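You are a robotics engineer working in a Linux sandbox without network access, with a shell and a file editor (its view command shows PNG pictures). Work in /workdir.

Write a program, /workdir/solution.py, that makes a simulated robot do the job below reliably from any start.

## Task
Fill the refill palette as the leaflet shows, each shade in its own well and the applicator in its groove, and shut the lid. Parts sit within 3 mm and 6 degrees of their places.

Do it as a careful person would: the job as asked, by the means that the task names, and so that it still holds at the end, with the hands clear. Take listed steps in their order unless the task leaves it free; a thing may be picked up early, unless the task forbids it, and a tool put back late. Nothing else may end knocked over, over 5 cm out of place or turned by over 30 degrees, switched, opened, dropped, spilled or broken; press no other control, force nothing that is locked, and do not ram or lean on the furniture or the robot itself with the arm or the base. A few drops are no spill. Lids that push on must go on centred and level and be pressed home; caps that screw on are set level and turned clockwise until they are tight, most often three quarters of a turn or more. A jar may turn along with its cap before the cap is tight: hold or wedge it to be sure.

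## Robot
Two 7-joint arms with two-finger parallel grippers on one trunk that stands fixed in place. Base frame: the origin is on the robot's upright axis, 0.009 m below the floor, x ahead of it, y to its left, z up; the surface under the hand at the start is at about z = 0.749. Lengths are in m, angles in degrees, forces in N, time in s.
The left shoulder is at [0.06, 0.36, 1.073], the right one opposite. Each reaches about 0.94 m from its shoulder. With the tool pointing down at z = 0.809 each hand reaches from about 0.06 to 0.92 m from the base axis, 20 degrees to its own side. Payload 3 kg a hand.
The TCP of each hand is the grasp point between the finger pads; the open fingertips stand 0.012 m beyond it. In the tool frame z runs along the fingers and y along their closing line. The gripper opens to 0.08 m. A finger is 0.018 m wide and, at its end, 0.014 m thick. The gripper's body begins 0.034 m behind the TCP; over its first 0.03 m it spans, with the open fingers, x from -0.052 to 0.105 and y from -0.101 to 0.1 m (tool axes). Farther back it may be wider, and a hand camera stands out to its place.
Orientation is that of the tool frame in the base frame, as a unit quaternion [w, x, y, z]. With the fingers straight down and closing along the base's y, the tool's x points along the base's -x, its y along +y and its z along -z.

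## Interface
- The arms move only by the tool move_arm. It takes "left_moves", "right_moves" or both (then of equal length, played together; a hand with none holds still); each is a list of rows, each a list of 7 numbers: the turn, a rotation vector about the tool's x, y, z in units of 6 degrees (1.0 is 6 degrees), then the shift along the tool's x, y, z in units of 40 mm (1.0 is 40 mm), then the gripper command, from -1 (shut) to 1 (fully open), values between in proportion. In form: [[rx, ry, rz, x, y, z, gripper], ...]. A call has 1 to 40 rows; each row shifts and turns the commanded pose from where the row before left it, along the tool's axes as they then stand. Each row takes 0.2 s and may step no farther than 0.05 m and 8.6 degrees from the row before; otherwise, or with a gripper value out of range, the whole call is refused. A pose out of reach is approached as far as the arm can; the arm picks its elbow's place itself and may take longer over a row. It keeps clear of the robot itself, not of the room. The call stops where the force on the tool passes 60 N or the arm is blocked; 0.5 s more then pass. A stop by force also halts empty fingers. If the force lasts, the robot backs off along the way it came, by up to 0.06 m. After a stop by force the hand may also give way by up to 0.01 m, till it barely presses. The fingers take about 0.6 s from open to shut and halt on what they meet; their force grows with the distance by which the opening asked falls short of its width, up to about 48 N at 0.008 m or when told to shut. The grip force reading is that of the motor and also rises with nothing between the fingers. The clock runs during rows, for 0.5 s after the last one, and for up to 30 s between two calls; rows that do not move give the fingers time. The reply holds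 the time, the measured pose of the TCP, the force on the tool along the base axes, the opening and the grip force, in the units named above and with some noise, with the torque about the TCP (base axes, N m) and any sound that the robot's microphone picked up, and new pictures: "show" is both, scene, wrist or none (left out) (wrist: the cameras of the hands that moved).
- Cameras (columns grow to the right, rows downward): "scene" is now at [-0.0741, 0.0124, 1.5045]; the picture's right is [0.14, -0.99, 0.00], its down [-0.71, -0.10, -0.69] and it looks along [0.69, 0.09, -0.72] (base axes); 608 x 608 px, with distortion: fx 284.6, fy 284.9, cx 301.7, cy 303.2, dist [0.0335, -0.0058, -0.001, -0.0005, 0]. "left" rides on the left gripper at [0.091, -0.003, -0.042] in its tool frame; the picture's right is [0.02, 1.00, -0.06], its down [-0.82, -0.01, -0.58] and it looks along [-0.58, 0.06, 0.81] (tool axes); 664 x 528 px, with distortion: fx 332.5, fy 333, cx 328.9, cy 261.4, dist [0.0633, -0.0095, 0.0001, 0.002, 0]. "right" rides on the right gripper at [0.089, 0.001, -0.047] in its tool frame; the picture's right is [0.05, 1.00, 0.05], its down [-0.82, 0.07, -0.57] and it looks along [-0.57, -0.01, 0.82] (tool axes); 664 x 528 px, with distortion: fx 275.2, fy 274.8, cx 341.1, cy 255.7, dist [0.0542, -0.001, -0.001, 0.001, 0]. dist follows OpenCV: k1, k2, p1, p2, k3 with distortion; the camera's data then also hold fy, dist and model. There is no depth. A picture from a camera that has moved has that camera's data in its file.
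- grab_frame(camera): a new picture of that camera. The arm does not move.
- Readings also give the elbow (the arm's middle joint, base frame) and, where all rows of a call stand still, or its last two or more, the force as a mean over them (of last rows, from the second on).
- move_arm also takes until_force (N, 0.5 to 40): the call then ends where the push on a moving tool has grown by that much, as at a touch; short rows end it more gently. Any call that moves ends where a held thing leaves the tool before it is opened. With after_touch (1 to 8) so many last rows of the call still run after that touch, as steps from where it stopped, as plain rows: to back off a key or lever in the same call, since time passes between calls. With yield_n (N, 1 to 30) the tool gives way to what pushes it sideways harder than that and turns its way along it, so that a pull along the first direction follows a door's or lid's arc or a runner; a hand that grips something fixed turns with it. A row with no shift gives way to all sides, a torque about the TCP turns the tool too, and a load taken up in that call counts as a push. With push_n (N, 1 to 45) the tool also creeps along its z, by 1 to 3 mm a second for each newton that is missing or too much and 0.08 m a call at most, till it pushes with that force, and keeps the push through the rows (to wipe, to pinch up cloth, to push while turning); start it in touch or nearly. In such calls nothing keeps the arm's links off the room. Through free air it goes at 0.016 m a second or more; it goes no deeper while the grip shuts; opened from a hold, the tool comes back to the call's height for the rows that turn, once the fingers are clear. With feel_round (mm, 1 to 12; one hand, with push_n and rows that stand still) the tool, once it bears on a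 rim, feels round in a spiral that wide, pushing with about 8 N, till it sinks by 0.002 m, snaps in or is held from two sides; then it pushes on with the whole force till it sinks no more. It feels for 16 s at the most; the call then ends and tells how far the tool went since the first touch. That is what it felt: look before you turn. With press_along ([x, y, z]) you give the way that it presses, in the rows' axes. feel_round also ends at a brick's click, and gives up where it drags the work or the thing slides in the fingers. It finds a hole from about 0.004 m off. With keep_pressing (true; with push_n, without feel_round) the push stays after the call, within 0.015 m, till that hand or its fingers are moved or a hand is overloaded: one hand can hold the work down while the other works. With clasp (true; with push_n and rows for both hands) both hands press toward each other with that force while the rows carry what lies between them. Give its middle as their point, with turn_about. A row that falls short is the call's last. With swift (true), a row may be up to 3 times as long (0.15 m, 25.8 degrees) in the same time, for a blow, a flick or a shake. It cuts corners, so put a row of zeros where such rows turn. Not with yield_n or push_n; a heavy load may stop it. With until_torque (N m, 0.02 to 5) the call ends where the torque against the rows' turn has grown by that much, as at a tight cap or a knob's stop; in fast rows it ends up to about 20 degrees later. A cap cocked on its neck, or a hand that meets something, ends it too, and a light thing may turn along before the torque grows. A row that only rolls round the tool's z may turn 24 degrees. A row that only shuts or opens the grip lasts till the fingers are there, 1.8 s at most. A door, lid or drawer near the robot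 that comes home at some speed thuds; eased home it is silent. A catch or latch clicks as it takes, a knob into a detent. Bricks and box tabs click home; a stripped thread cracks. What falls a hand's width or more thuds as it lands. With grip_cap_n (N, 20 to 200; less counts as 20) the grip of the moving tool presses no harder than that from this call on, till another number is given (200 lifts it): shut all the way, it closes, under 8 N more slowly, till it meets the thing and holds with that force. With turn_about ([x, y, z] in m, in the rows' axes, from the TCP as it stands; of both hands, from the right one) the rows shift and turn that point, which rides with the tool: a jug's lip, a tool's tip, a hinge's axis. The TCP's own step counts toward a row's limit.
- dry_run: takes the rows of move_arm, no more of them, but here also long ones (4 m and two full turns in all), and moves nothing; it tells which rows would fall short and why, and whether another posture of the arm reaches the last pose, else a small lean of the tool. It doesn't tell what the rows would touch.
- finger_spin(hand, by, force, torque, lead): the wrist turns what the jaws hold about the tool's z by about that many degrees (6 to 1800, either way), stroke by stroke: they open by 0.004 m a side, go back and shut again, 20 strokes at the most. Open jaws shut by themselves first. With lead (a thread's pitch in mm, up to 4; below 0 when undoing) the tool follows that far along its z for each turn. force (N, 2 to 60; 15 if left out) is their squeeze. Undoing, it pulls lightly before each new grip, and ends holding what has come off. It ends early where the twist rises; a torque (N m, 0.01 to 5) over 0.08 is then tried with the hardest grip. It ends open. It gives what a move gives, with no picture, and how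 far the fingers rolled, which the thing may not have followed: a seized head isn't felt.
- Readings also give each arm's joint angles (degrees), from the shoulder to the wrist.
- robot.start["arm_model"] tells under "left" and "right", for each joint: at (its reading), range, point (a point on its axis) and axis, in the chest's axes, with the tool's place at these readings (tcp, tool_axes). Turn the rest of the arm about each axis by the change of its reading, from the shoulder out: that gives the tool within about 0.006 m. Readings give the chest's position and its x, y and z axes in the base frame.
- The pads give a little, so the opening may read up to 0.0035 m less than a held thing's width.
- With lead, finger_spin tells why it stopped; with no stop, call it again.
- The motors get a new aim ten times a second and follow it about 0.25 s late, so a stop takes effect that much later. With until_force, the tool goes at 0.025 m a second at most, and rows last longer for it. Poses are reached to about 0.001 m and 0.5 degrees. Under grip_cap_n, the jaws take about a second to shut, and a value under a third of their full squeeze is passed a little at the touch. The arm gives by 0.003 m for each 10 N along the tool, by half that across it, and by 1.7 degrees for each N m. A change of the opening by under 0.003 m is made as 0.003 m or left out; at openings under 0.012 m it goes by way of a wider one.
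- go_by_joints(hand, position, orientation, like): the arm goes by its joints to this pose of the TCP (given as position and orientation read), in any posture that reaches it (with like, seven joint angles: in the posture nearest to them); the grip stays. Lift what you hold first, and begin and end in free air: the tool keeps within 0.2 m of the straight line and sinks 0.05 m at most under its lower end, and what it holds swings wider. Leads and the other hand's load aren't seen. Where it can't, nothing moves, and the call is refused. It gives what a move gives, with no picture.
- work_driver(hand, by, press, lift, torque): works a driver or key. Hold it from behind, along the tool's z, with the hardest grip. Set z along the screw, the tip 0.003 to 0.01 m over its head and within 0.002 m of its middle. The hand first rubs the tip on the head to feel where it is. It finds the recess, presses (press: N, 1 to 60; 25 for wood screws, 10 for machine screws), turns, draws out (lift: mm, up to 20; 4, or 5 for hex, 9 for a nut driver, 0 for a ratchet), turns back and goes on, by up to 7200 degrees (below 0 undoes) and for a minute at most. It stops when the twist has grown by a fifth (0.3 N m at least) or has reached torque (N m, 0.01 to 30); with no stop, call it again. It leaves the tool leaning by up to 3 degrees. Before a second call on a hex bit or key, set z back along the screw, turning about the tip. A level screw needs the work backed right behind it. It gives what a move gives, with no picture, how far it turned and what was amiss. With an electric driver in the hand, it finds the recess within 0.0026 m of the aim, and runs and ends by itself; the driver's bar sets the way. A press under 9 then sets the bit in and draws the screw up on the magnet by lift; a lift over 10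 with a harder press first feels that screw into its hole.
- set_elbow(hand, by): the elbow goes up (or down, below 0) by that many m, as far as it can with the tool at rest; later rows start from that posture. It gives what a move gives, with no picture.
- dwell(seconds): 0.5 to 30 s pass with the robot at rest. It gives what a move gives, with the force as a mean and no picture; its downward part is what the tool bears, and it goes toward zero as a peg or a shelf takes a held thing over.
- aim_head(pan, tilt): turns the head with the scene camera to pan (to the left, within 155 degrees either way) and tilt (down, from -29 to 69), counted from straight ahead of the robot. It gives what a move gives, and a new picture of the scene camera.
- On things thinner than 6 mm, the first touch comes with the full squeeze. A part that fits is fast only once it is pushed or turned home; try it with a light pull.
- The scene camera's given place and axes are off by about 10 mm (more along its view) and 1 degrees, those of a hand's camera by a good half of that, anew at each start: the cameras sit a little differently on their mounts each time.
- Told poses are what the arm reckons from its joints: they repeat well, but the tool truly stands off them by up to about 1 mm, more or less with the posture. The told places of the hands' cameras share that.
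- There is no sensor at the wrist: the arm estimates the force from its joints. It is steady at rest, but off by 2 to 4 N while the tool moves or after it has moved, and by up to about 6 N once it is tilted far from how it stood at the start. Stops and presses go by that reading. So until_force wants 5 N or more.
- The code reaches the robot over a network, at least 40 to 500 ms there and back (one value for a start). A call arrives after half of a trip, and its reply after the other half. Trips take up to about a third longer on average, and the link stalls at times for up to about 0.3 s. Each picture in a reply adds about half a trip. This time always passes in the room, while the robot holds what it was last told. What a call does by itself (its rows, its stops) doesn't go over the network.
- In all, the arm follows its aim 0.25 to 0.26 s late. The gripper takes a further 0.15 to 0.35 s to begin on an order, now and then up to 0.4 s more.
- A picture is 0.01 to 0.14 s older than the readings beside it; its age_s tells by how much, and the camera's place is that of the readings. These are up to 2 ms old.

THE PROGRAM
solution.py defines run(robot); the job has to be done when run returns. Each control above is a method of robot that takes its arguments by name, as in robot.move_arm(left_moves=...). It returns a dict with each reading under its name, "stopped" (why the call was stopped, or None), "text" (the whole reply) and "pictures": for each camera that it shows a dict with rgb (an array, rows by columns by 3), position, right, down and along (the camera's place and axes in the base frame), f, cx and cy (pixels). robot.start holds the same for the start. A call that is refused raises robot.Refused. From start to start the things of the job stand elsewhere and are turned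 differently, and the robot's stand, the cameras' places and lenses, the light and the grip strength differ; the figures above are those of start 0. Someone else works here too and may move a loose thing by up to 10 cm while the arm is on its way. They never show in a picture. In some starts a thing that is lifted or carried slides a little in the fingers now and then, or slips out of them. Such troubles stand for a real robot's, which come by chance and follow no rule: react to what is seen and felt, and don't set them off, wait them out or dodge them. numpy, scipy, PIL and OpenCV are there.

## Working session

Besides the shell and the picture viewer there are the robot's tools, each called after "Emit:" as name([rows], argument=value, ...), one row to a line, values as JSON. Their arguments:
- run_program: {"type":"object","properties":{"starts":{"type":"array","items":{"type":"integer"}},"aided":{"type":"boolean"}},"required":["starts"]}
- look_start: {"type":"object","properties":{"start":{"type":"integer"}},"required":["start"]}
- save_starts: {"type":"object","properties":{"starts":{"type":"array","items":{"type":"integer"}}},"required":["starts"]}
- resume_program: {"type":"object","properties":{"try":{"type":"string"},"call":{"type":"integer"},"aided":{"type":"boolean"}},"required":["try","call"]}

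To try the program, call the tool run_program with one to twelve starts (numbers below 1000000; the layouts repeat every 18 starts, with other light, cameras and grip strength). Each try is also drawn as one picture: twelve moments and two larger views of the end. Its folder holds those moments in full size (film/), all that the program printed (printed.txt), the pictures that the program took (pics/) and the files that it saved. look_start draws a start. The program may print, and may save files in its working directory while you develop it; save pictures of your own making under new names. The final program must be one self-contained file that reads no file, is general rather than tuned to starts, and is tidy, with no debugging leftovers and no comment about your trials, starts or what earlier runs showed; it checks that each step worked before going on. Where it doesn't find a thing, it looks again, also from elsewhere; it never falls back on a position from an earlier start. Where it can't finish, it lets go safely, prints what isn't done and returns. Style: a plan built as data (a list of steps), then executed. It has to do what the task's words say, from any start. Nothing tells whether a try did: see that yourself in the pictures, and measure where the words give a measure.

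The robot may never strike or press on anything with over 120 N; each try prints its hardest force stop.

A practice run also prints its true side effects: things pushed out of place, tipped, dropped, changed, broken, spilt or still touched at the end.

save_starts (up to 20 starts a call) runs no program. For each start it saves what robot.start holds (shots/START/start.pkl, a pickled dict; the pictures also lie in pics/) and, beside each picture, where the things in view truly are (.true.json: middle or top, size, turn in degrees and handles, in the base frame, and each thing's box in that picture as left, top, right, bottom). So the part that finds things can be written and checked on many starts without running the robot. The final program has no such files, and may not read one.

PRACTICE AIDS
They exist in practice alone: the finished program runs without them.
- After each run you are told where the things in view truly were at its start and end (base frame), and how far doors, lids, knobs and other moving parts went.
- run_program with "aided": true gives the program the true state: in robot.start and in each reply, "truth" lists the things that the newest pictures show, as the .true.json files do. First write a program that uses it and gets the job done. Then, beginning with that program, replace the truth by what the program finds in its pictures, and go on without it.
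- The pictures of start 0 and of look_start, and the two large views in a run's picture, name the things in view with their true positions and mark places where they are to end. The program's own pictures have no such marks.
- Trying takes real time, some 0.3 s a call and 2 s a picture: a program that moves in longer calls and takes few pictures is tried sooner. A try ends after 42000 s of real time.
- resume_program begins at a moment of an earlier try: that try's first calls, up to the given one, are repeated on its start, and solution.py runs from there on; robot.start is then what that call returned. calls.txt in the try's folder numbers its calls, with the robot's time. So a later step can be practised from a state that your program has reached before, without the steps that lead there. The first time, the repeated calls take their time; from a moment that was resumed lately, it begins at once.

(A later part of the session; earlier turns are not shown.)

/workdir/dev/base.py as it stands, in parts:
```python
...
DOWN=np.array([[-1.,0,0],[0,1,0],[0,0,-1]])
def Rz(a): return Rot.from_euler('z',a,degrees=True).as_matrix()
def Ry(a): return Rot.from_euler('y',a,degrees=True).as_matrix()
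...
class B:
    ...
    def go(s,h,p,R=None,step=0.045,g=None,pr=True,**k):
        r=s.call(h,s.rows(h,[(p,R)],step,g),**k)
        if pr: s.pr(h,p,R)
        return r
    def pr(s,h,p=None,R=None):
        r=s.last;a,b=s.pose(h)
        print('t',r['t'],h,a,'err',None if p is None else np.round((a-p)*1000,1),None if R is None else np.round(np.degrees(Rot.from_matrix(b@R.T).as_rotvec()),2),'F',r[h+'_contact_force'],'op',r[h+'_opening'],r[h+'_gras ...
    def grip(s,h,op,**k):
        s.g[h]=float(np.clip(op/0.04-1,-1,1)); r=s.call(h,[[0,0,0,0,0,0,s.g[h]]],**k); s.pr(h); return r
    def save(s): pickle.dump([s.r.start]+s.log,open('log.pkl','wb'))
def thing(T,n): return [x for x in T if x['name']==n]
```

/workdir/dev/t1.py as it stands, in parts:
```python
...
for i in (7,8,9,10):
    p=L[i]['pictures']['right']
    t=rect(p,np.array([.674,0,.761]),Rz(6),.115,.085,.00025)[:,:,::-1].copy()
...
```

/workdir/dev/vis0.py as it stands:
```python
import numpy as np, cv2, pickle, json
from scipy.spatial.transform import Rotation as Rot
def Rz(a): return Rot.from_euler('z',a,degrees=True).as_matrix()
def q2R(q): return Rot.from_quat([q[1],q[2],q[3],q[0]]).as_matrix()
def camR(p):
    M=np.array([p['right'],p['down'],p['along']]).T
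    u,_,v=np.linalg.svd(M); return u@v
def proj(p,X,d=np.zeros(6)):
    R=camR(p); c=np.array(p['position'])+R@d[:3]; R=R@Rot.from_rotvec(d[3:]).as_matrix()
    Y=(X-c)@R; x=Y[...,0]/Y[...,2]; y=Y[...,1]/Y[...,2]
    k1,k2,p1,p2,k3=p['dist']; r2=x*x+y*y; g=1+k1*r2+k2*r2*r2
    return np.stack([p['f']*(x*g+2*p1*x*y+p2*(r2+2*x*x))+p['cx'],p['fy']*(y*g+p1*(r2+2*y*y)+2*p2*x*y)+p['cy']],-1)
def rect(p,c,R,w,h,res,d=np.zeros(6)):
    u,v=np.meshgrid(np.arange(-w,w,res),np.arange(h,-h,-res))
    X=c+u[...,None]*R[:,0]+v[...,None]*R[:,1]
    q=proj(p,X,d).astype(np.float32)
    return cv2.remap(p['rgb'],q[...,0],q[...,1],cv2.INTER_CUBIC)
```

View /workdir/dev/a.png

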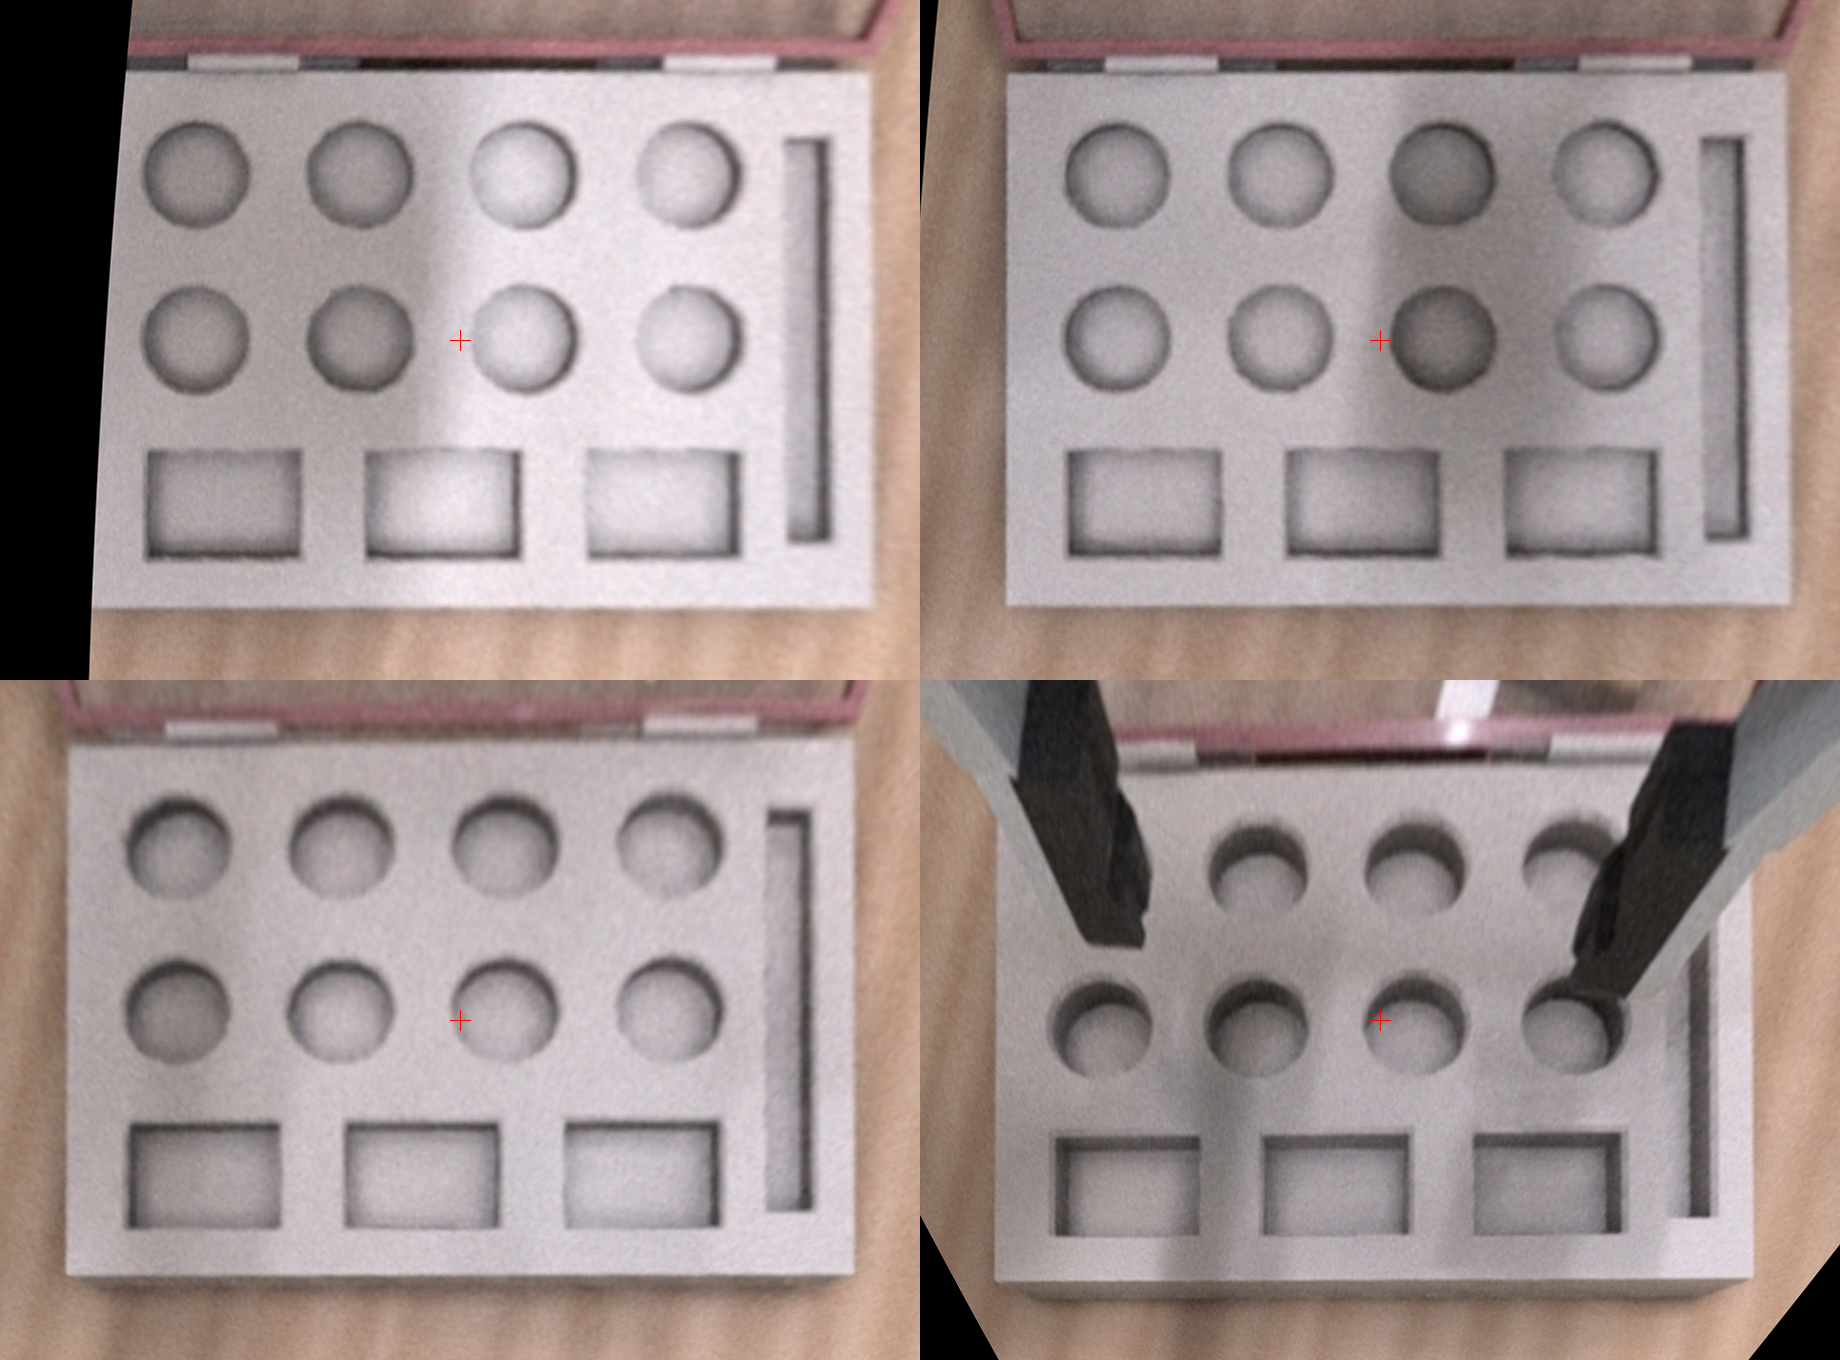

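```bash
cd /workdir && sed -i "s/,r\[h+'_joint angles'\],{k:v for k,v in r.items() if k not in s.r.start and k!='truth'})/,{k:v for k,v in r.items() if k not in s.r.start and k!='truth' and 'allow' not in k})/" dev/base.py && sed -i '1a np.set_printoptions(suppress=True,precision=4,linewidth=200)' dev/base.py && cat > dev/e2.py <<'E'
def run(robot):
    b=B(robot); T=robot.start['truth']
    P=thing(T,'refill palette')[0]; lid=thing(T,'refill palette lid')[0]
    ax=lid['axis']; yaw=np.degrees(np.arctan2(-ax[1],-ax[0])); s=P['size'][0]/0.2; R=Rz(yaw); top=P['foot_top_z'][1]; c=np.array([*P['centre'][:2],top])
    print(yaw,s,top)
    W=lambda u,v,z=0:c+R@np.array([u*s,v*s,z])/1000
    b.go('left',[0.5,0.45,1.05],DOWN)
    h='right'
    b.go(h,[0.5,-0.05,0.77],DOWN,g=-0.3)
    b.go(h,[0.5,-0.05,0.745],DOWN,step=0.002,until_force=5)
    r=robot.dwell(seconds=0.5); b.last=r; b.pr(h)
    b.go(h,[0.5,-0.05,0.82],DOWN)
    E=[e for e in thing(T,'eyeshadow refill') if e['centre'][1]<0]
    for e,(u,v),off in zip(E,[(54,0),(12,0),(54,42),(12,42)],[(0,0),(1.5,0),(0,2.5),(-3.5,0)]):
        print('--- pick',e['centre'],off)
        Rg=Rz(yaw+90+45)@DOWN
        p=np.array(e['centre']); zt=e['foot_top_z'][1]
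        b.go(h,[p[0],p[1],zt+0.04],Rg,g=0,show='wrist')
        b.go(h,[p[0],p[1],zt+0.012-0.005],Rg,step=0.015)
        b.grip(h,0,grip_cap_n=20,show='wrist')
        b.go(h,[p[0],p[1],zt+0.04],Rg,step=0.015)
        q=W(u+off[0],v+off[1])
        b.go(h,[q[0],q[1],zt+0.04],Rg)
        b.go(h,[q[0],q[1],top+0.012+0.007+0.003],Rg,step=0.01,show='wrist')
        b.go(h,[q[0],q[1],top+0.010],Rg,step=0.0015,until_force=5,show='wrist')
        b.grip(h,0.033)
        r=b.go(h,[q[0],q[1],zt+0.05],Rg,step=0.015,show='wrist')
        print('target',W(u,v),[x for x in thing(r['truth'],'eyeshadow refill') if np.linalg.norm(np.array(x['centre'])-q)<0.02],thing(r['truth'],'refill palette'))
    # lid
    Rg=Rz(yaw+90)@DOWN
    b.go(h,W(0,0,180),Rg,g=-1)
    b.go(h,W(0,215,140),Rg,show='wrist')
    b.go(h,W(0,215,88),Rg,show='both')
    for a in range(144,40,-10):
        rr=147
        r=b.go(h,W(0,70-rr*np.cos(np.radians(a))+9,rr*s*np.sin(np.radians(a))),Rg,step=0.01,show='wrist' if a%20==4 else 'none')
        print(a,[x['now'] for x in thing(r['truth'],'refill palette lid')],[(x['centre'],x['yaw'],x['tilt']) for x in thing(r['truth'],'refill palette')])
    r=b.go(h,W(0,0,200),Rg,show='both')
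    print([x['now'] for x in thing(r['truth'],'refill palette lid')])
    b.save()
E
cat dev/base.py dev/e2.py > solution.py
```

```text
(no output)
```

Emit:
run_program(starts=[1], aided=true)

```text
start 1: the program ran to its end; ended at 100 s after 56 calls; force stops 0; side effects: none; picture: runs/005_start1/film.png
truly, at the start (base frame, m): refill palette middle [0.629, 0.086, 0.747], turned -86.0 degrees; eyeshadow refill middle [0.711, 0.332, 0.754], turned -42.0 degrees; eyeshadow refill middle [0.656, -0.144, 0.754], turned 77.0 degrees; eyeshadow refill middle [0.726, -0.14, 0.754], turned 114.0 degrees; eyeshadow refill middle [0.587, 0.295, 0.754], turned -21.0 degrees; eyeshadow refill middle [0.641, 0.355, 0.754], turned -77.0 degrees; eyeshadow refill middle [0.541, -0.161, 0.754], turned -180.0 degrees; eyeshadow refill middle [0.6, 0.385, 0.754], turned 163.0 degrees; eyeshadow refill middle [0.585, -0.199, 0.747], turned 137.0 degrees; bronzer refill middle [0.789, 0.259, 0.754], turned -71.0 degrees; blush refill middle [0.623, 0.27, 0.754], turned -98.0 degrees; highlighter refill middle [0.671, -0.054, 0.754], turned 1.0 degrees; applicator middle [0.708, -0.193, 0.753], turned 26.0 degrees; shade board middle [0.684, 0.308, 0.744], turned -111.0 degrees; refill palette lid middle [0.762, 0.094, 0.792], turned to 140.0 degrees (shut 0.0, open 140.0); shade board middle [0.626, -0.117, 0.744], turned -96.0 degrees
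truly, at the end (base frame, m): refill palette middle [0.63, 0.085, 0.747], turned -86.0 degrees; eyeshadow refill middle [0.711, 0.332, 0.754], turned -42.0 degrees; eyeshadow refill middle [0.633, 0.03, 0.753], turned -138.0 degrees; eyeshadow refill middle [0.631, 0.073, 0.753], turned 114.0 degrees; eyeshadow refill middle [0.587, 0.295, 0.754], turned -21.0 degrees; eyeshadow refill middle [0.641, 0.355, 0.754], turned -77.0 degrees; eyeshadow refill middle [0.676, 0.034, 0.753], turned -175.0 degrees; eyeshadow refill middle [0.6, 0.385, 0.754], turned 163.0 degrees; eyeshadow refill middle [0.674, 0.076, 0.753], turned 132.0 degrees; bronzer refill middle [0.789, 0.259, 0.754], turned -71.0 degrees; blush refill middle [0.623, 0.27, 0.754], turned -98.0 degrees; highlighter refill middle [0.672, -0.054, 0.754], turned 1.0 degrees; applicator middle [0.709, -0.193, 0.753], turned 26.0 degrees; refill palette lid middle [0.763, 0.095, 0.792], turned to 140.0 degrees (shut 0.0, open 140.0); shade board middle [0.626, -0.117, 0.744], turned -96.0 degrees; shade board middle [0.684, 0.308, 0.744], turned -111.0 degrees
truly, parts that move: refill palette lid turns from 0 (shut) to 140 (open) degrees: 140 at the start, 140 to 140 on the way, 140 at the end
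.1 None {'right hand out of reach, approached as far as the arm can': 'row 1 (row 1: the arm is stretched; short by 0.009 m and 0.0 degrees)'}
144 [140.0] [([0.63, 0.085, 0.747], -86.0, 0)]
t 85.2 right [0.7292 0.0901 0.9129] err [-83.3  -6.9  52.6] [ 0.34  0.01 -0.11] F [-0.3, 1.4, -0.6] op 0.0004 0.1 None {'right hand out of reach, approached as far as the arm can': 'row 1 (row 1: the arm is stretched; short by 0.009 m and 0.0 degrees)'}
134 [140.0] [([0.63, 0.085, 0.747], -86.0, 0)]
t 86.3 right [0.7293 0.0897 0.9115] err [-63.   -6.1  34.8] [ 0.34  0.01 -0.11] F [-0.2, 1.2, 0.0] op 0.0004 0.1 None {'right hand out of reach, approached as far as the arm can': 'row 1 (row 1: the arm is stretched; short by 0.009 m and 0.0 degrees)'}
124 [140.0] [([0.63, 0.085, 0.747], -86.0, 0)]
t 87.6 right [0.7293 0.0898 0.9116] err [-40.3  -4.6  22.3] [ 0.34  0.01 -0.11] F [-0.3, 1.2, 0.0] op 0.0004 0.0 None {'right hand out of reach, approached as far as the arm can': 'row 1 (row 1: the arm is stretched; short by 0.009 m and 0.0 degrees)'}
114 [140.0] [([0.63, 0.085, 0.747], -86.0, 0)]
t 88.7 right [0.7291 0.0887 0.9096] err [-16.   -4.3  11.8] [ 0.23  0.12 -0.11] F [-0.3, 1.1, 1.1] op 0.0004 0.2 None {'right hand out of reach, approached as far as the arm can': 'row 1 (row 1: the arm is stretched; short by 0.006 m and 0.0 degrees)'}
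104 [140.0] [([0.63, 0.085, 0.747], -86.0, 0)]
t 90.1 right [0.7199 0.0911 0.9025] err [ 0.5 -0.3  0.7] [-0.23 -0.01 -0.11] F [1.0, 1.5, 0.7] op 0.0004 0.0 None {}
94 [140.0] [([0.63, 0.085, 0.747], -86.0, 0)]
t 91.6 right [0.6939 0.0894 0.9003] err [ 0.4 -0.5 -1.1] [ 0.23 -0.11  0.24] F [0.5, 0.1, -0.5] op 0.0004 0.0 None {}
84 [140.0] [([0.63, 0.085, 0.747], -86.0, 0)]
t 93.4 right [0.6678 0.0883 0.8968] err [-0.2 -0.   0.4] [-0.22 -0.24 -0.11] F [0.2, 0.8, -1.5] op 0.0004 0.1 None {}
74 [140.0] [([0.63, 0.085, 0.747], -86.0, 0)]
t 94.9 right [0.6438 0.0878 0.8871] err [ 0.   0.9 -0. ] [-0.22 -0.24 -0.11] F [-0.6, 1.3, -0.2] op 0.0004 0.1 None {}
64 [140.0] [([0.63, 0.085, 0.747], -86.0, 0)]
t 96.5 right [0.6211 0.0852 0.8746] err [-0.4 -0.3  0.9] [ 0.33  0.35 -0.11] F [-0.3, 1.3, 0.1] op 0.0004 0.1 None {}
54 [140.0] [([0.63, 0.085, 0.747], -86.0, 0)]
t 98.0 right [0.6019 0.0839 0.8563] err [-0.  -0.5 -0.3] [-0.11 -0.23  0.35] F [-1.0, 0.0, -0.5] op 0.0004 0.1 None {}
44 [140.0] [([0.63, 0.085, 0.747], -86.0, 0)]
t 99.7 right [0.6302 0.0864 0.9532] err [1.2 0.4 0.2] [-0.24  0.34 -0.11] F [-0.6, 0.2, -1.5] op 0.0004 0.1 None {}
[140.0]
```

```bash
cd /workdir; cat $(ls -d runs/*_start1 | tail -1)/printed.txt | cut -c1-420
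```

```text
-86.56636963754949 1.015 0.753
t 1.9 left [0.4998 0.4503 1.0502] err [-0.2  0.3  0.2] [-0.23  0.    0.  ] F [1.3, 0.0, 0.0] op 0.0799 0.0 None {}
t 4.4 right [ 0.4996 -0.0494  0.7708] err [-0.4  0.6  0.8] [-0.23  0.23 -0.11] F [-1.0, -0.2, -0.4] op 0.0281 0.1 None {}
t 6.8 right [ 0.5008 -0.0493  0.7597] err [ 0.8  0.7 14.7] [-0.11  0.11 -0.11] F [-0.5, -0.1, 0.0] op 0.0281 0.1 stopped in row 8 (right hand): the force on the tool changed by as much as was asked; the commanded pose now lies on the row's line, as far along as the tool got {'stopped in row 8 (right hand)': "the force on the tool changed by as much as was asked; the commanded pose now lies on the row's line, as far a
t 8.2 right [ 0.5007 -0.0493  0.7597] err None None F [-0.6, -0.3, -0.3] op 0.0281 0.1 None {'left_mean force': [1.79, 1.08, 0.21], 'right_mean force': [-0.53, -0.27, 0.0]}
t 9.5 right [ 0.4989 -0.0505  0.8193] err [-1.1 -0.5 -0.7] [ 0.57 -0.34 -0.11] F [-0.5, 0.3, -2.2] op 0.0281 0.1 None {}
--- pick [0.656, -0.144, 0.754] (0, 0)
t 11.8 right [ 0.6575 -0.1426  0.8006] err [1.5 1.4 0.6] [-0.09  0.21  0.6 ] F [-0.4, -0.2, -0.5] op 0.04 0.0 None {}
t 13.5 right [ 0.6552 -0.1448  0.7674] err [-0.8 -0.8  0.4] [-0.22 -0.35 -0.12] F [-0.9, 1.2, 0.7] op 0.04 0.1 None {}
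t 15.5 right [ 0.6552 -0.1449  0.7671] err None None F [-0.8, 1.0, 0.6] op 0.0252 18.2 None {'left_mean force': [1.82, 0.41, -0.42], 'right_mean force': [-0.77, 0.99, 0.56]}
t 17.2 right [ 0.6562 -0.1441  0.7997] err [ 0.2 -0.1 -0.3] [-0.15  0.06 -0.12] F [-0.5, -0.8, 0.3] op 0.0252 18.0 None {}
t 19.1 right [0.632  0.0312 0.8014] err [-0.3 -0.1  1.4] [ 0.16  0.2  -0.28] F [1.0, -0.2, 0.1] op 0.0192 0.1 stopped in row 4 (right hand): the held thing left the tool; the commanded pose is now the measured one {'stopped in row 4 (right hand)': 'the held thing left the tool; the commanded pose is now the measured one'}
t 20.6 right [0.6322 0.0315 0.7751] err [-0.1  0.2  0.1] [ 0.16  0.2  -0.28] F [-1.0, -0.5, 0.8] op 0.0 0.0 None {}
t 23.0 right [0.6327 0.0319 0.7714] err [0.4 0.6 8.4] [-0.26  0.01  0.24] F [-0.6, 0.1, 0.1] op 0.0 0.0 stopped in row 7 (right hand): the force on the tool changed by as much as was asked; the commanded pose now lies on the row's line, as far along as the tool got {'stopped in row 7 (right hand)': "the force on the tool changed by as much as was asked; the commanded pose now lies on the row's line, as far along as t
t 24.7 right [0.6327 0.0317 0.7713] err None None F [-0.8, 0.0, -0.3] op 0.0329 0.0 None {'left_mean force': [1.71, 0.84, -0.65], 'right_mean force': [-0.73, -0.01, -0.2]}
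t 26.2 right [0.6316 0.0306 0.8092] err [-0.7 -0.7 -0.8] [-0.1  -0.05 -0.28] F [0.5, 1.1, -2.0] op 0.0329 0.1 None {}
target [0.6323 0.0313 0.753 ] [{'name': 'eyeshadow refill', 'centre': [0.632, 0.032, 0.753], 'size': [0.026, 0.026, 0.012], 'yaw': -139.0, 'tilt': 180, 'foot_top_z': [0.747, 0.759]}] [{'name': 'refill palette', 'centre': [0.629, 0.086, 0.747], 'size': [0.203, 0.138, 0.012], 'yaw': -86.0, 'tilt': 0, 'foot_top_z': [0.741, 0.753]}]
--- pick [0.726, -0.14, 0.754] (1.5, 0)
t 28.3 right [ 0.7267 -0.1396  0.8008] err [0.7 0.4 0.8] [ 0.47  0.08 -0.02] F [-0.2, 0.3, 1.5] op 0.04 0.0 None {}
t 30.0 right [ 0.7269 -0.1396  0.7662] err [ 0.9  0.4 -0.8] [-0.1  -0.05  0.34] F [0.1, 0.0, -0.9] op 0.04 0.2 None {}
t 31.8 right [ 0.7267 -0.1397  0.766 ] err None None F [0.3, 0.3, -1.2] op 0.0252 17.3 None {'left_mean force': [2.1, 0.2, -0.81], 'right_mean force': [0.32, 0.19, -1.2]}
t 33.5 right [ 0.7259 -0.14    0.8003] err [-0.1  0.   0.3] [-0.16 -0.2  -0.12] F [-0.9, 0.3, -1.3] op 0.0252 18.0 None {}
t 35.5 right [0.6298 0.072  0.7999] err [-0.  -0.3 -0.1] [ 0.09 -0.21  0.24] F [-0.5, 0.4, -0.9] op 0.0252 18.2 None {}
t 37.3 right [0.6293 0.0725 0.7747] err [-0.5  0.2 -0.3] [-0.14  0.31 -0.12] F [-0.2, 0.4, -1.6] op 0.0252 17.6 None {}
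t 40.2 right [0.6302 0.0724 0.7657] err [0.4 0.1 2.7] [-0.09  0.21 -0.12] F [0.2, 0.4, -0.5] op 0.0252 17.7 stopped in row 8 (right hand): the force on the tool changed by as much as was asked; the commanded pose now lies on the row's line, as far along as the tool got {'stopped in row 8 (right hand)': "the force on the tool changed by as much as was asked; the commanded pose now lies on the row's line, as far along 
t 41.9 right [0.6302 0.0725 0.7658] err None None F [0.2, 0.4, -0.9] op 0.0329 0.2 None {'left_mean force': [1.93, 0.52, -0.68], 'right_mean force': [0.17, 0.3, -0.8]}
t 43.4 right [0.6294 0.0722 0.8096] err [-0.4 -0.1 -0.4] [-0.05  0.1  -0.17] F [-1.2, 0.1, -0.6] op 0.0329 0.0 None {}
target [0.6297 0.0738 0.753 ] [{'name': 'eyeshadow refill', 'centre': [0.629, 0.072, 0.753], 'size': [0.026, 0.026, 0.012], 'yaw': 113.0, 'tilt': 0, 'foot_top_z': [0.747, 0.759]}] [{'name': 'refill palette', 'centre': [0.628, 0.084, 0.747], 'size': [0.203, 0.138, 0.012], 'yaw': -86.0, 'tilt': 0, 'foot_top_z': [0.741, 0.753]}]
--- pick [0.541, -0.161, 0.754] (0, 2.5)
t 45.6 right [ 0.5417 -0.162   0.8004] err [ 0.7 -1.   0.4] [0.1  0.05 0.34] F [-1.2, 0.8, -1.2] op 0.04 0.0 None {}
t 47.4 right [ 0.5419 -0.1606  0.7667] err [ 0.9  0.4 -0.3] [-0.05  0.1  -0.28] F [-0.1, 0.5, -1.0] op 0.04 0.1 None {}
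t 49.5 right [ 0.5419 -0.1605  0.7667] err None None F [-0.3, 0.6, -0.8] op 0.0252 18.1 None {'left_mean force': [1.77, 0.1, -0.92], 'right_mean force': [-0.19, 0.61, -0.82]}
t 51.2 right [ 0.5404 -0.161   0.7998] err [-0.6  0.  -0.2] [-0.05  0.1   0.24] F [-0.1, 0.3, -1.0] op 0.0252 17.5 None {}
t 53.3 right [0.6775 0.034  0.8007] err [0.1 0.  0.7] [-0.05  0.1   0.24] F [0.2, 1.0, 0.1] op 0.0252 17.6 None {}
t 54.8 right [0.6773 0.034  0.7752] err [-0.1  0.   0.2] [ 0.08 -0.47 -0.28] F [-0.7, 0.4, 0.4] op 0.0252 17.6 None {}
t 57.1 right [0.6777 0.0345 0.7704] err [0.3 0.5 7.4] [-0.05  0.1  -0.28] F [-1.9, 0.3, -0.1] op 0.0252 17.3 stopped in row 6 (right hand): the force on the tool changed by as much as was asked; the commanded pose now lies on the row's line, as far along as the tool got {'stopped in row 6 (right hand)': "the force on the tool changed by as much as was asked; the commanded pose now lies on the row's line, as far along
t 58.8 right [0.6778 0.0346 0.7708] err None None F [-1.9, 0.2, -0.1] op 0.0329 0.0 None {'left_mean force': [1.04, 1.8, -0.81], 'right_mean force': [-1.9, 0.28, -0.05]}
t 60.2 right [0.6774 0.0336 0.8106] err [ 0.  -0.4  0.6] [ 0.05 -0.1   0.24] F [-0.3, 1.8, -0.5] op 0.0329 0.0 None {}
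target [0.6748 0.0338 0.753 ] [{'name': 'eyeshadow refill', 'centre': [0.676, 0.034, 0.753], 'size': [0.026, 0.026, 0.012], 'yaw': -175.0, 'tilt': 0, 'foot_top_z': [0.747, 0.759]}] [{'name': 'refill palette', 'centre': [0.63, 0.085, 0.747], 'size': [0.203, 0.138, 0.012], 'yaw': -86.0, 'tilt': 0, 'foot_top_z': [0.741, 0.753]}]
--- pick [0.585, -0.199, 0.747] (-3.5, 0)
t 62.5 right [ 0.5841 -0.1986  0.7924] err [-0.9  0.4 -0.6] [ 0.15 -0.06 -0.12] F [-0.3, 0.6, 0.6] op 0.04 0.1 None {}
t 64.1 right [ 0.5854 -0.1992  0.7596] err [ 0.4 -0.2 -0.4] [ 0.1   0.05 -0.12] F [-0.9, 0.4, 1.7] op 0.04 0.0 None {}
t 66.0 right [ 0.5854 -0.1993  0.7599] err None None F [-0.8, 0.5, 1.7] op 0.0252 17.9 None {'left_mean force': [1.27, 0.66, -0.07], 'right_mean force': [-0.84, 0.47, 1.62]}
t 67.7 right [ 0.5849 -0.1994  0.7933] err [-0.1 -0.4  0.3] [-0.44  0.43  0.24] F [-0.1, -1.4, -1.6] op 0.0252 17.6 None {}
t 70.0 right [0.6718 0.08   0.7942] err [-0.3  0.1  1.2] [ 0.2  -0.16  0.08] F [-0.2, 0.2, -0.4] op 0.0252 17.9 None {}
t 71.2 right [0.6731 0.0806 0.7753] err [1.  0.7 0.3] [ 0.25 -0.27  0.08] F [0.2, 1.0, 0.0] op 0.0252 18.1 None {}
t 73.5 right [0.6729 0.0808 0.7723] err [0.8 0.9 9.3] [-0.16 -0.2   0.08] F [0.0, 0.1, 0.2] op 0.0252 17.3 stopped in row 6 (right hand): the force on the tool changed by as much as was asked; the commanded pose now lies on the row's line, as far along as the tool got {'stopped in row 6 (right hand)': "the force on the tool changed by as much as was asked; the commanded pose now lies on the row's line, as far along a
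t 75.2 right [0.673  0.0808 0.7725] err None None F [-0.5, 0.4, -0.2] op 0.0329 0.0 None {'left_mean force': [1.15, 0.34, -0.88], 'right_mean force': [-0.36, 0.38, -0.04]}
t 76.6 right [0.6719 0.0787 0.8028] err [-0.2 -1.2 -0.2] [-0.1  -0.05  0.24] F [-1.8, -0.8, -1.8] op 0.0329 0.0 None {}
target [0.6723 0.0764 0.753 ] [{'name': 'eyeshadow refill', 'centre': [0.674, 0.076, 0.753], 'size': [0.026, 0.026, 0.012], 'yaw': 132.0, 'tilt': 0, 'foot_top_z': [0.747, 0.759]}] [{'name': 'refill palette', 'centre': [0.63, 0.085, 0.747], 'size': [0.203, 0.138, 0.012], 'yaw': -86.0, 'tilt': 0, 'foot_top_z': [0.741, 0.753]}]
t 79.1 right [0.6285 0.0858 0.9328] err [-0.5 -0.2 -0.2] [ 0.34  0.01 -0.11] F [0.4, -0.2, -0.1] op 0.0004 0.1 None {}
t 81.1 right [0.7277 0.0913 0.9148] err [-119.1   -7.8   21.8] [ 0.23  0.12 -0.11] F [-0.6, 1.0, -0.2] op 0.0004 0.1 None {'right hand out of reach, approached as far as the arm can': 'row 3 (row 3: the arm is stretched; short by 0.033 m and 0.0 degrees)'}
t 82.4 right [0.7281 0.0904 0.9135] err [-118.7   -8.7   72.5] [ 0.23  0.12 -0.11] F [-0.8, 1.0, 0.1] op 0.0004 0.1 None {'right hand out of reach, approached as far as the arm can': 'row 1 (row 1: the arm is stretched; short by 0.034 m and 0.0 degrees)'}
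t 83.8 right [0.7283 0.0905 0.9135] err [-101.2   -7.5   72.8] [ 0.34  0.01 -0.11] F [-0.9, 1.1, 0.0] op 0.0004 0.1 None {'right hand out of reach, approached as far as the arm can': 'row 1 (row 1: the arm is stretched; short by 0.009 m and 0.0 degrees)'}
144 [140.0] [([0.63, 0.085, 0.747], -86.0, 0)]
t 85.2 right [0.7292 0.0901 0.9129] err [-83.3  -6.9  52.6] [ 0.34  0.01 -0.11] F [-0.3, 1.4, -0.6] op 0.0004 0.1 None {'right hand out of reach, approached as far as the arm can': 'row 1 (row 1: the arm is stretched; short by 0.009 m and 0.0 degrees)'}
134 [140.0] [([0.63, 0.085, 0.747], -86.0, 0)]
t 86.3 right [0.7293 0.0897 0.9115] err [-63.   -6.1  34.8] [ 0.34  0.01 -0.11] F [-0.2, 1.2, 0.0] op 0.0004 0.1 None {'right hand out of reach, approached as far as the arm can': 'row 1 (row 1: the arm is stretched; short by 0.009 m and 0.0 degrees)'}
124 [140.0] [([0.63, 0.085, 0.747], -86.0, 0)]
t 87.6 right [0.7293 0.0898 0.9116] err [-40.3  -4.6  22.3] [ 0.34  0.01 -0.11] F [-0.3, 1.2, 0.0] op 0.0004 0.0 None {'right hand out of reach, approached as far as the arm can': 'row 1 (row 1: the arm is stretched; short by 0.009 m and 0.0 degrees)'}
114 [140.0] [([0.63, 0.085, 0.747], -86.0, 0)]
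t 88.7 right [0.7291 0.0887 0.9096] err [-16.   -4.3  11.8] [ 0.23  0.12 -0.11] F [-0.3, 1.1, 1.1] op 0.0004 0.2 None {'right hand out of reach, approached as far as the arm can': 'row 1 (row 1: the arm is stretched; short by 0.006 m and 0.0 degrees)'}
104 [140.0] [([0.63, 0.085, 0.747], -86.0, 0)]
t 90.1 right [0.7199 0.0911 0.9025] err [ 0.5 -0.3  0.7] [-0.23 -0.01 -0.11] F [1.0, 1.5, 0.7] op 0.0004 0.0 None {}
94 [140.0] [([0.63, 0.085, 0.747], -86.0, 0)]
t 91.6 right [0.6939 0.0894 0.9003] err [ 0.4 -0.5 -1.1] [ 0.23 -0.11  0.24] F [0.5, 0.1, -0.5] op 0.0004 0.0 None {}
84 [140.0] [([0.63, 0.085, 0.747], -86.0, 0)]
t 93.4 right [0.6678 0.0883 0.8968] err [-0.2 -0.   0.4] [-0.22 -0.24 -0.11] F [0.2, 0.8, -1.5] op 0.0004 0.1 None {}
74 [140.0] [([0.63, 0.085, 0.747], -86.0, 0)]
t 94.9 right [0.6438 0.0878 0.8871] err [ 0.   0.9 -0. ] [-0.22 -0.24 -0.11] F [-0.6, 1.3, -0.2] op 0.0004 0.1 None {}
64 [140.0] [([0.63, 0.085, 0.747], -86.0, 0)]
t 96.5 right [0.6211 0.0852 0.8746] err [-0.4 -0.3  0.9] [ 0.33  0.35 -0.11] F [-0.3, 1.3, 0.1] op 0.0004 0.1 None {}
54 [140.0] [([0.63, 0.085, 0.747], -86.0, 0)]
t 98.0 right [0.6019 0.0839 0.8563] err [-0.  -0.5 -0.3] [-0.11 -0.23  0.35] F [-1.0, 0.0, -0.5] op 0.0004 0.1 None {}
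44 [140.0] [([0.63, 0.085, 0.747], -86.0, 0)]
t 99.7 right [0.6302 0.0864 0.9532] err [1.2 0.4 0.2] [-0.24  0.34 -0.11] F [-0.6, 0.2, -1.5] op 0.0004 0.1 None {}
[140.0]
```

```bash
cd /workdir/dev && cat > t2.py <<'E'
from vis0 import *
L=pickle.load(open('../runs/005_start1/log.pkl','rb'))
T=[]
for i,r in enumerate(L[1:],1):
    if 'right' in r['pictures'] and len(T)<20:
        t=r['pictures']['right']['rgb'][::-1,::-1,::-1][70:270,210:450]
        t=cv2.convertScaleAbs(cv2.resize(t,None,fx=1.6,fy=1.6,interpolation=cv2.INTER_CUBIC),alpha=1.5)
        cv2.putText(t,f"{i} t{r['t']}",(5,18),0,.55,(0,255,255),1);T.append(t)
cv2.imwrite('a.png',np.vstack([np.hstack(T[i:i+5]) for i in range(0,20,5)]))
E
python3 t2.py
```

```text
(no output)
```

View /workdir/dev/a.png

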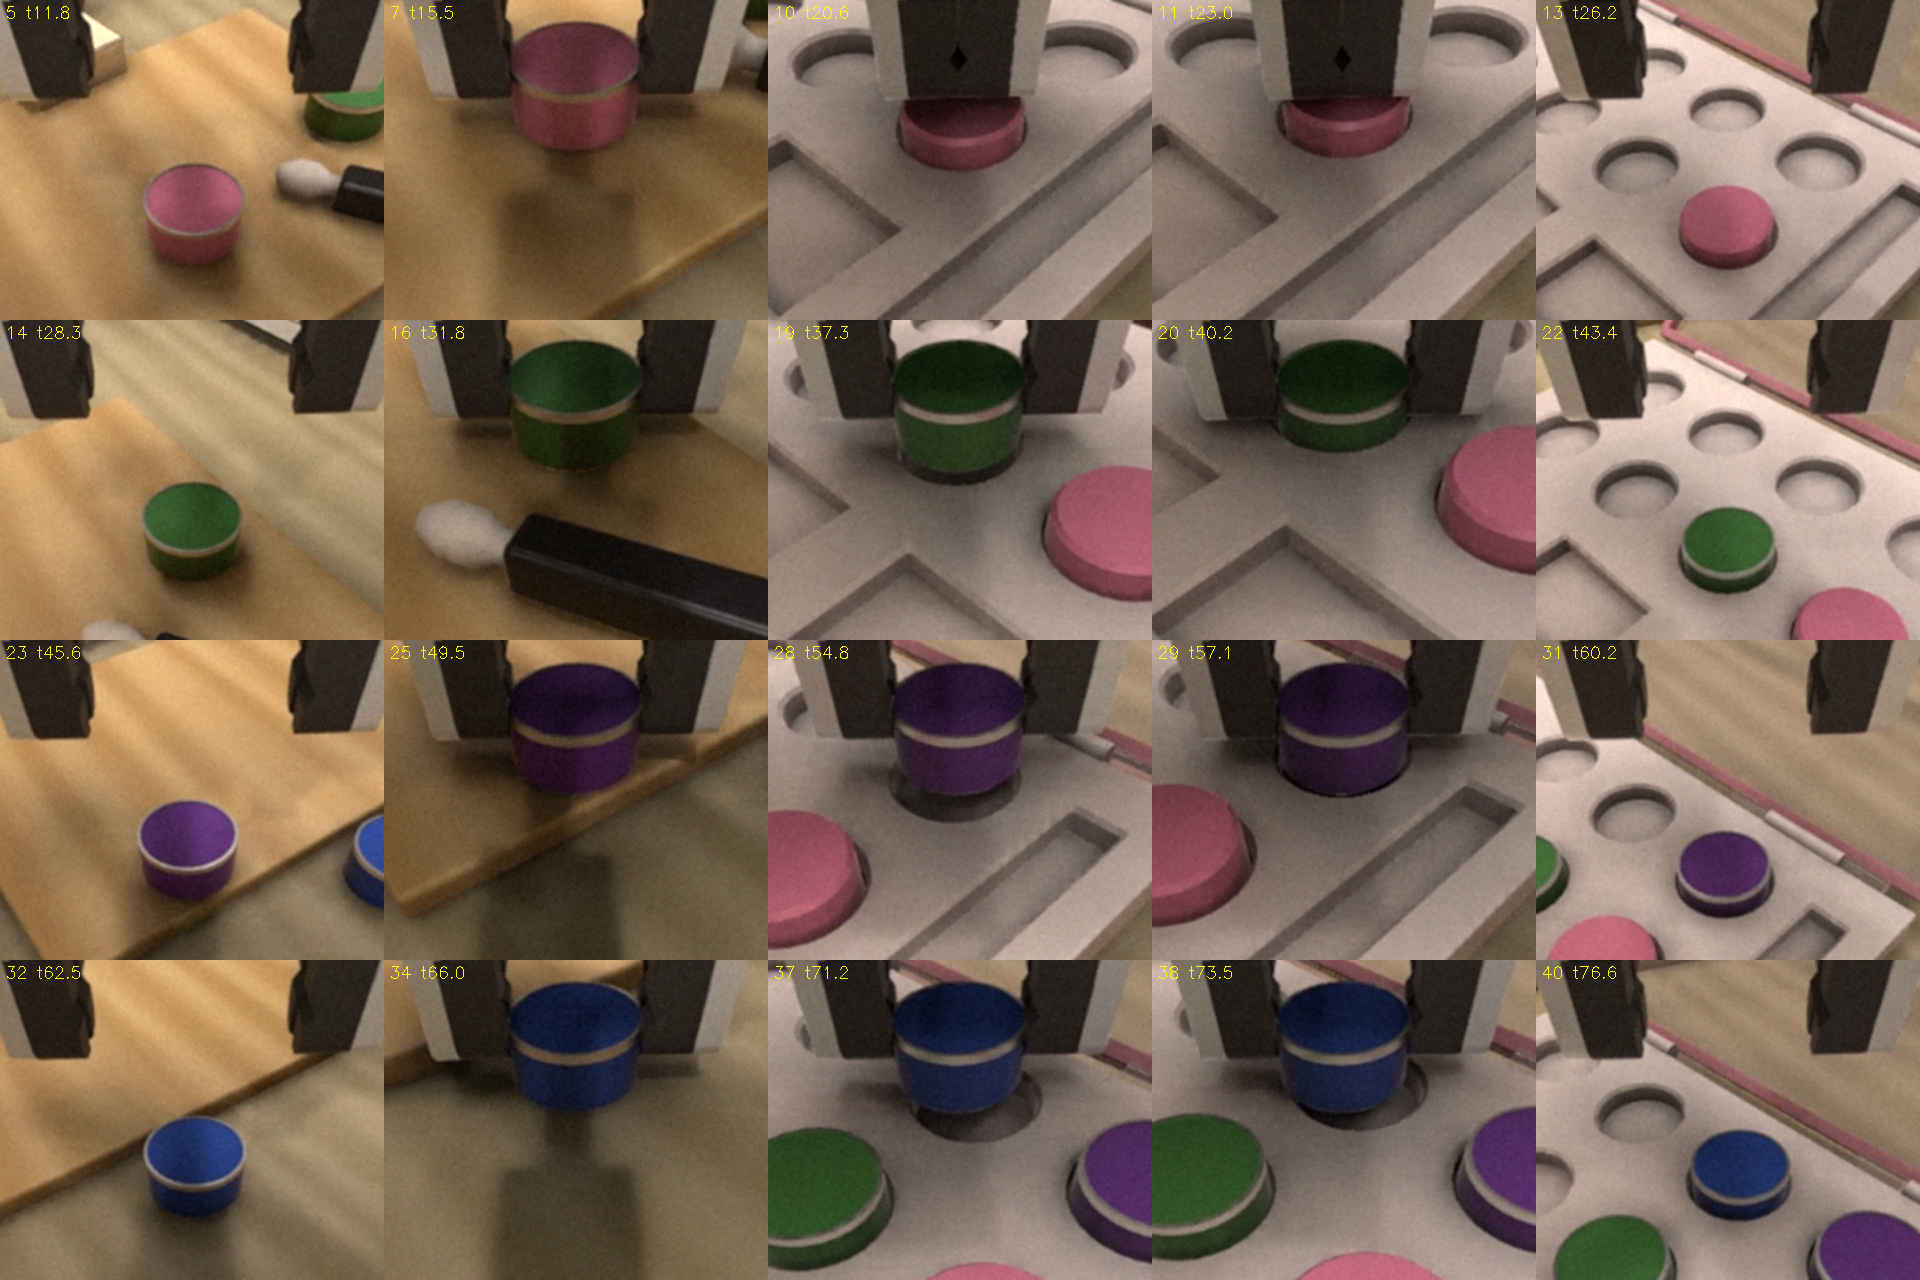

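```bash
cd /workdir && sed -i "s/ and 'allow' not in k})/ and 'allow' not in k and 'mean' not in k and 'stopped' not in k})/; s/r\['stopped'\],{/str(r['stopped'])[:70],{/" dev/base.py && cat > dev/e3.py <<'E'
def run(robot):
    b=B(robot); T=robot.start['truth']
    P=thing(T,'refill palette')[0]; lid=thing(T,'refill palette lid')[0]
    ax=lid['axis']; yaw=np.degrees(np.arctan2(-ax[1],-ax[0])); s=P['size'][0]/0.2; R=Rz(yaw); top=P['foot_top_z'][1]; c=np.array([*P['centre'][:2],top])
    W=lambda u,v,z=0:c+R@np.array([u*s,v*s,z])/1000
    b.go('right',[0.6,-0.3,0.88],Rz(70)@Ry(-15)@DOWN)
    h='left'
    def st(tag,r):
        print(tag,'F',r[h+'_contact_force'],r[h+'_position'],[x['now'] for x in thing(r['truth'],'refill palette lid')],[(x['centre'],x['yaw'],x['tilt']) for x in thing(r['truth'],'refill palette')],str(r['stopped'])[:50],{k:v for k,v in r.items() if 'sound' in k or 'heard' in k or 'reach' in k})
    Rg=Rz(yaw+90)@DOWN
    b.go(h,W(0,225,180),Rg,g=-1,pr=False)
    st('ready',b.go(h,W(0,225,88),Rg,show='both',pr=False))
    def at(a,back=0):
        rr=147
        return W(0,70-rr*np.cos(np.radians(a))+9+back,rr*s*np.sin(np.radians(a)))
    for a in range(144,40,-10):
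        st(a,b.go(h,at(a),Rg,step=0.008,pr=False))
        if a in(124,104,94,84,64):
            b.go(h,at(a,20),Rg,step=0.008,pr=False)
            b.last=robot.dwell(seconds=2); st(' back',b.last)
            b.log.append(robot.grab_frame(camera='right'))
            b.go(h,at(a),Rg,step=0.008,pr=False)
    for a in range(35,0,-10):
        st(a,b.go(h,W(0,70-120*np.cos(np.radians(a))+9+10*np.sin(np.radians(a)),120*np.sin(np.radians(a))+12+10),Rg,step=0.008,pr=False))
        b.log.append(robot.grab_frame(camera='right'))
    for F in (5,10,20,35):
        r=b.go(h,W(0,-50,8),Rg,step=0.002,pr=False,until_force=F); st(f'press {F}',r)
        print([l for l in r['text'].split('\n') if not l.startswith(('left_','right_','chest','head','t:','left joints','stopped','truth'))])
        st('up',b.go(h,W(0,-50,50),Rg,step=0.02,pr=False))
    b.log.append(robot.grab_frame(camera='right'))
    b.go(h,W(0,-60,40),Rg,show='wrist',pr=False)
    b.go(h,W(0,0,100),Rg,show='wrist',pr=False)
    b.go(h,W(-90,0,40),Rz(yaw)@DOWN,show='wrist',pr=False)
    b.save()
E
cat dev/base.py dev/e3.py > solution.py
```

```text
(no output)
```

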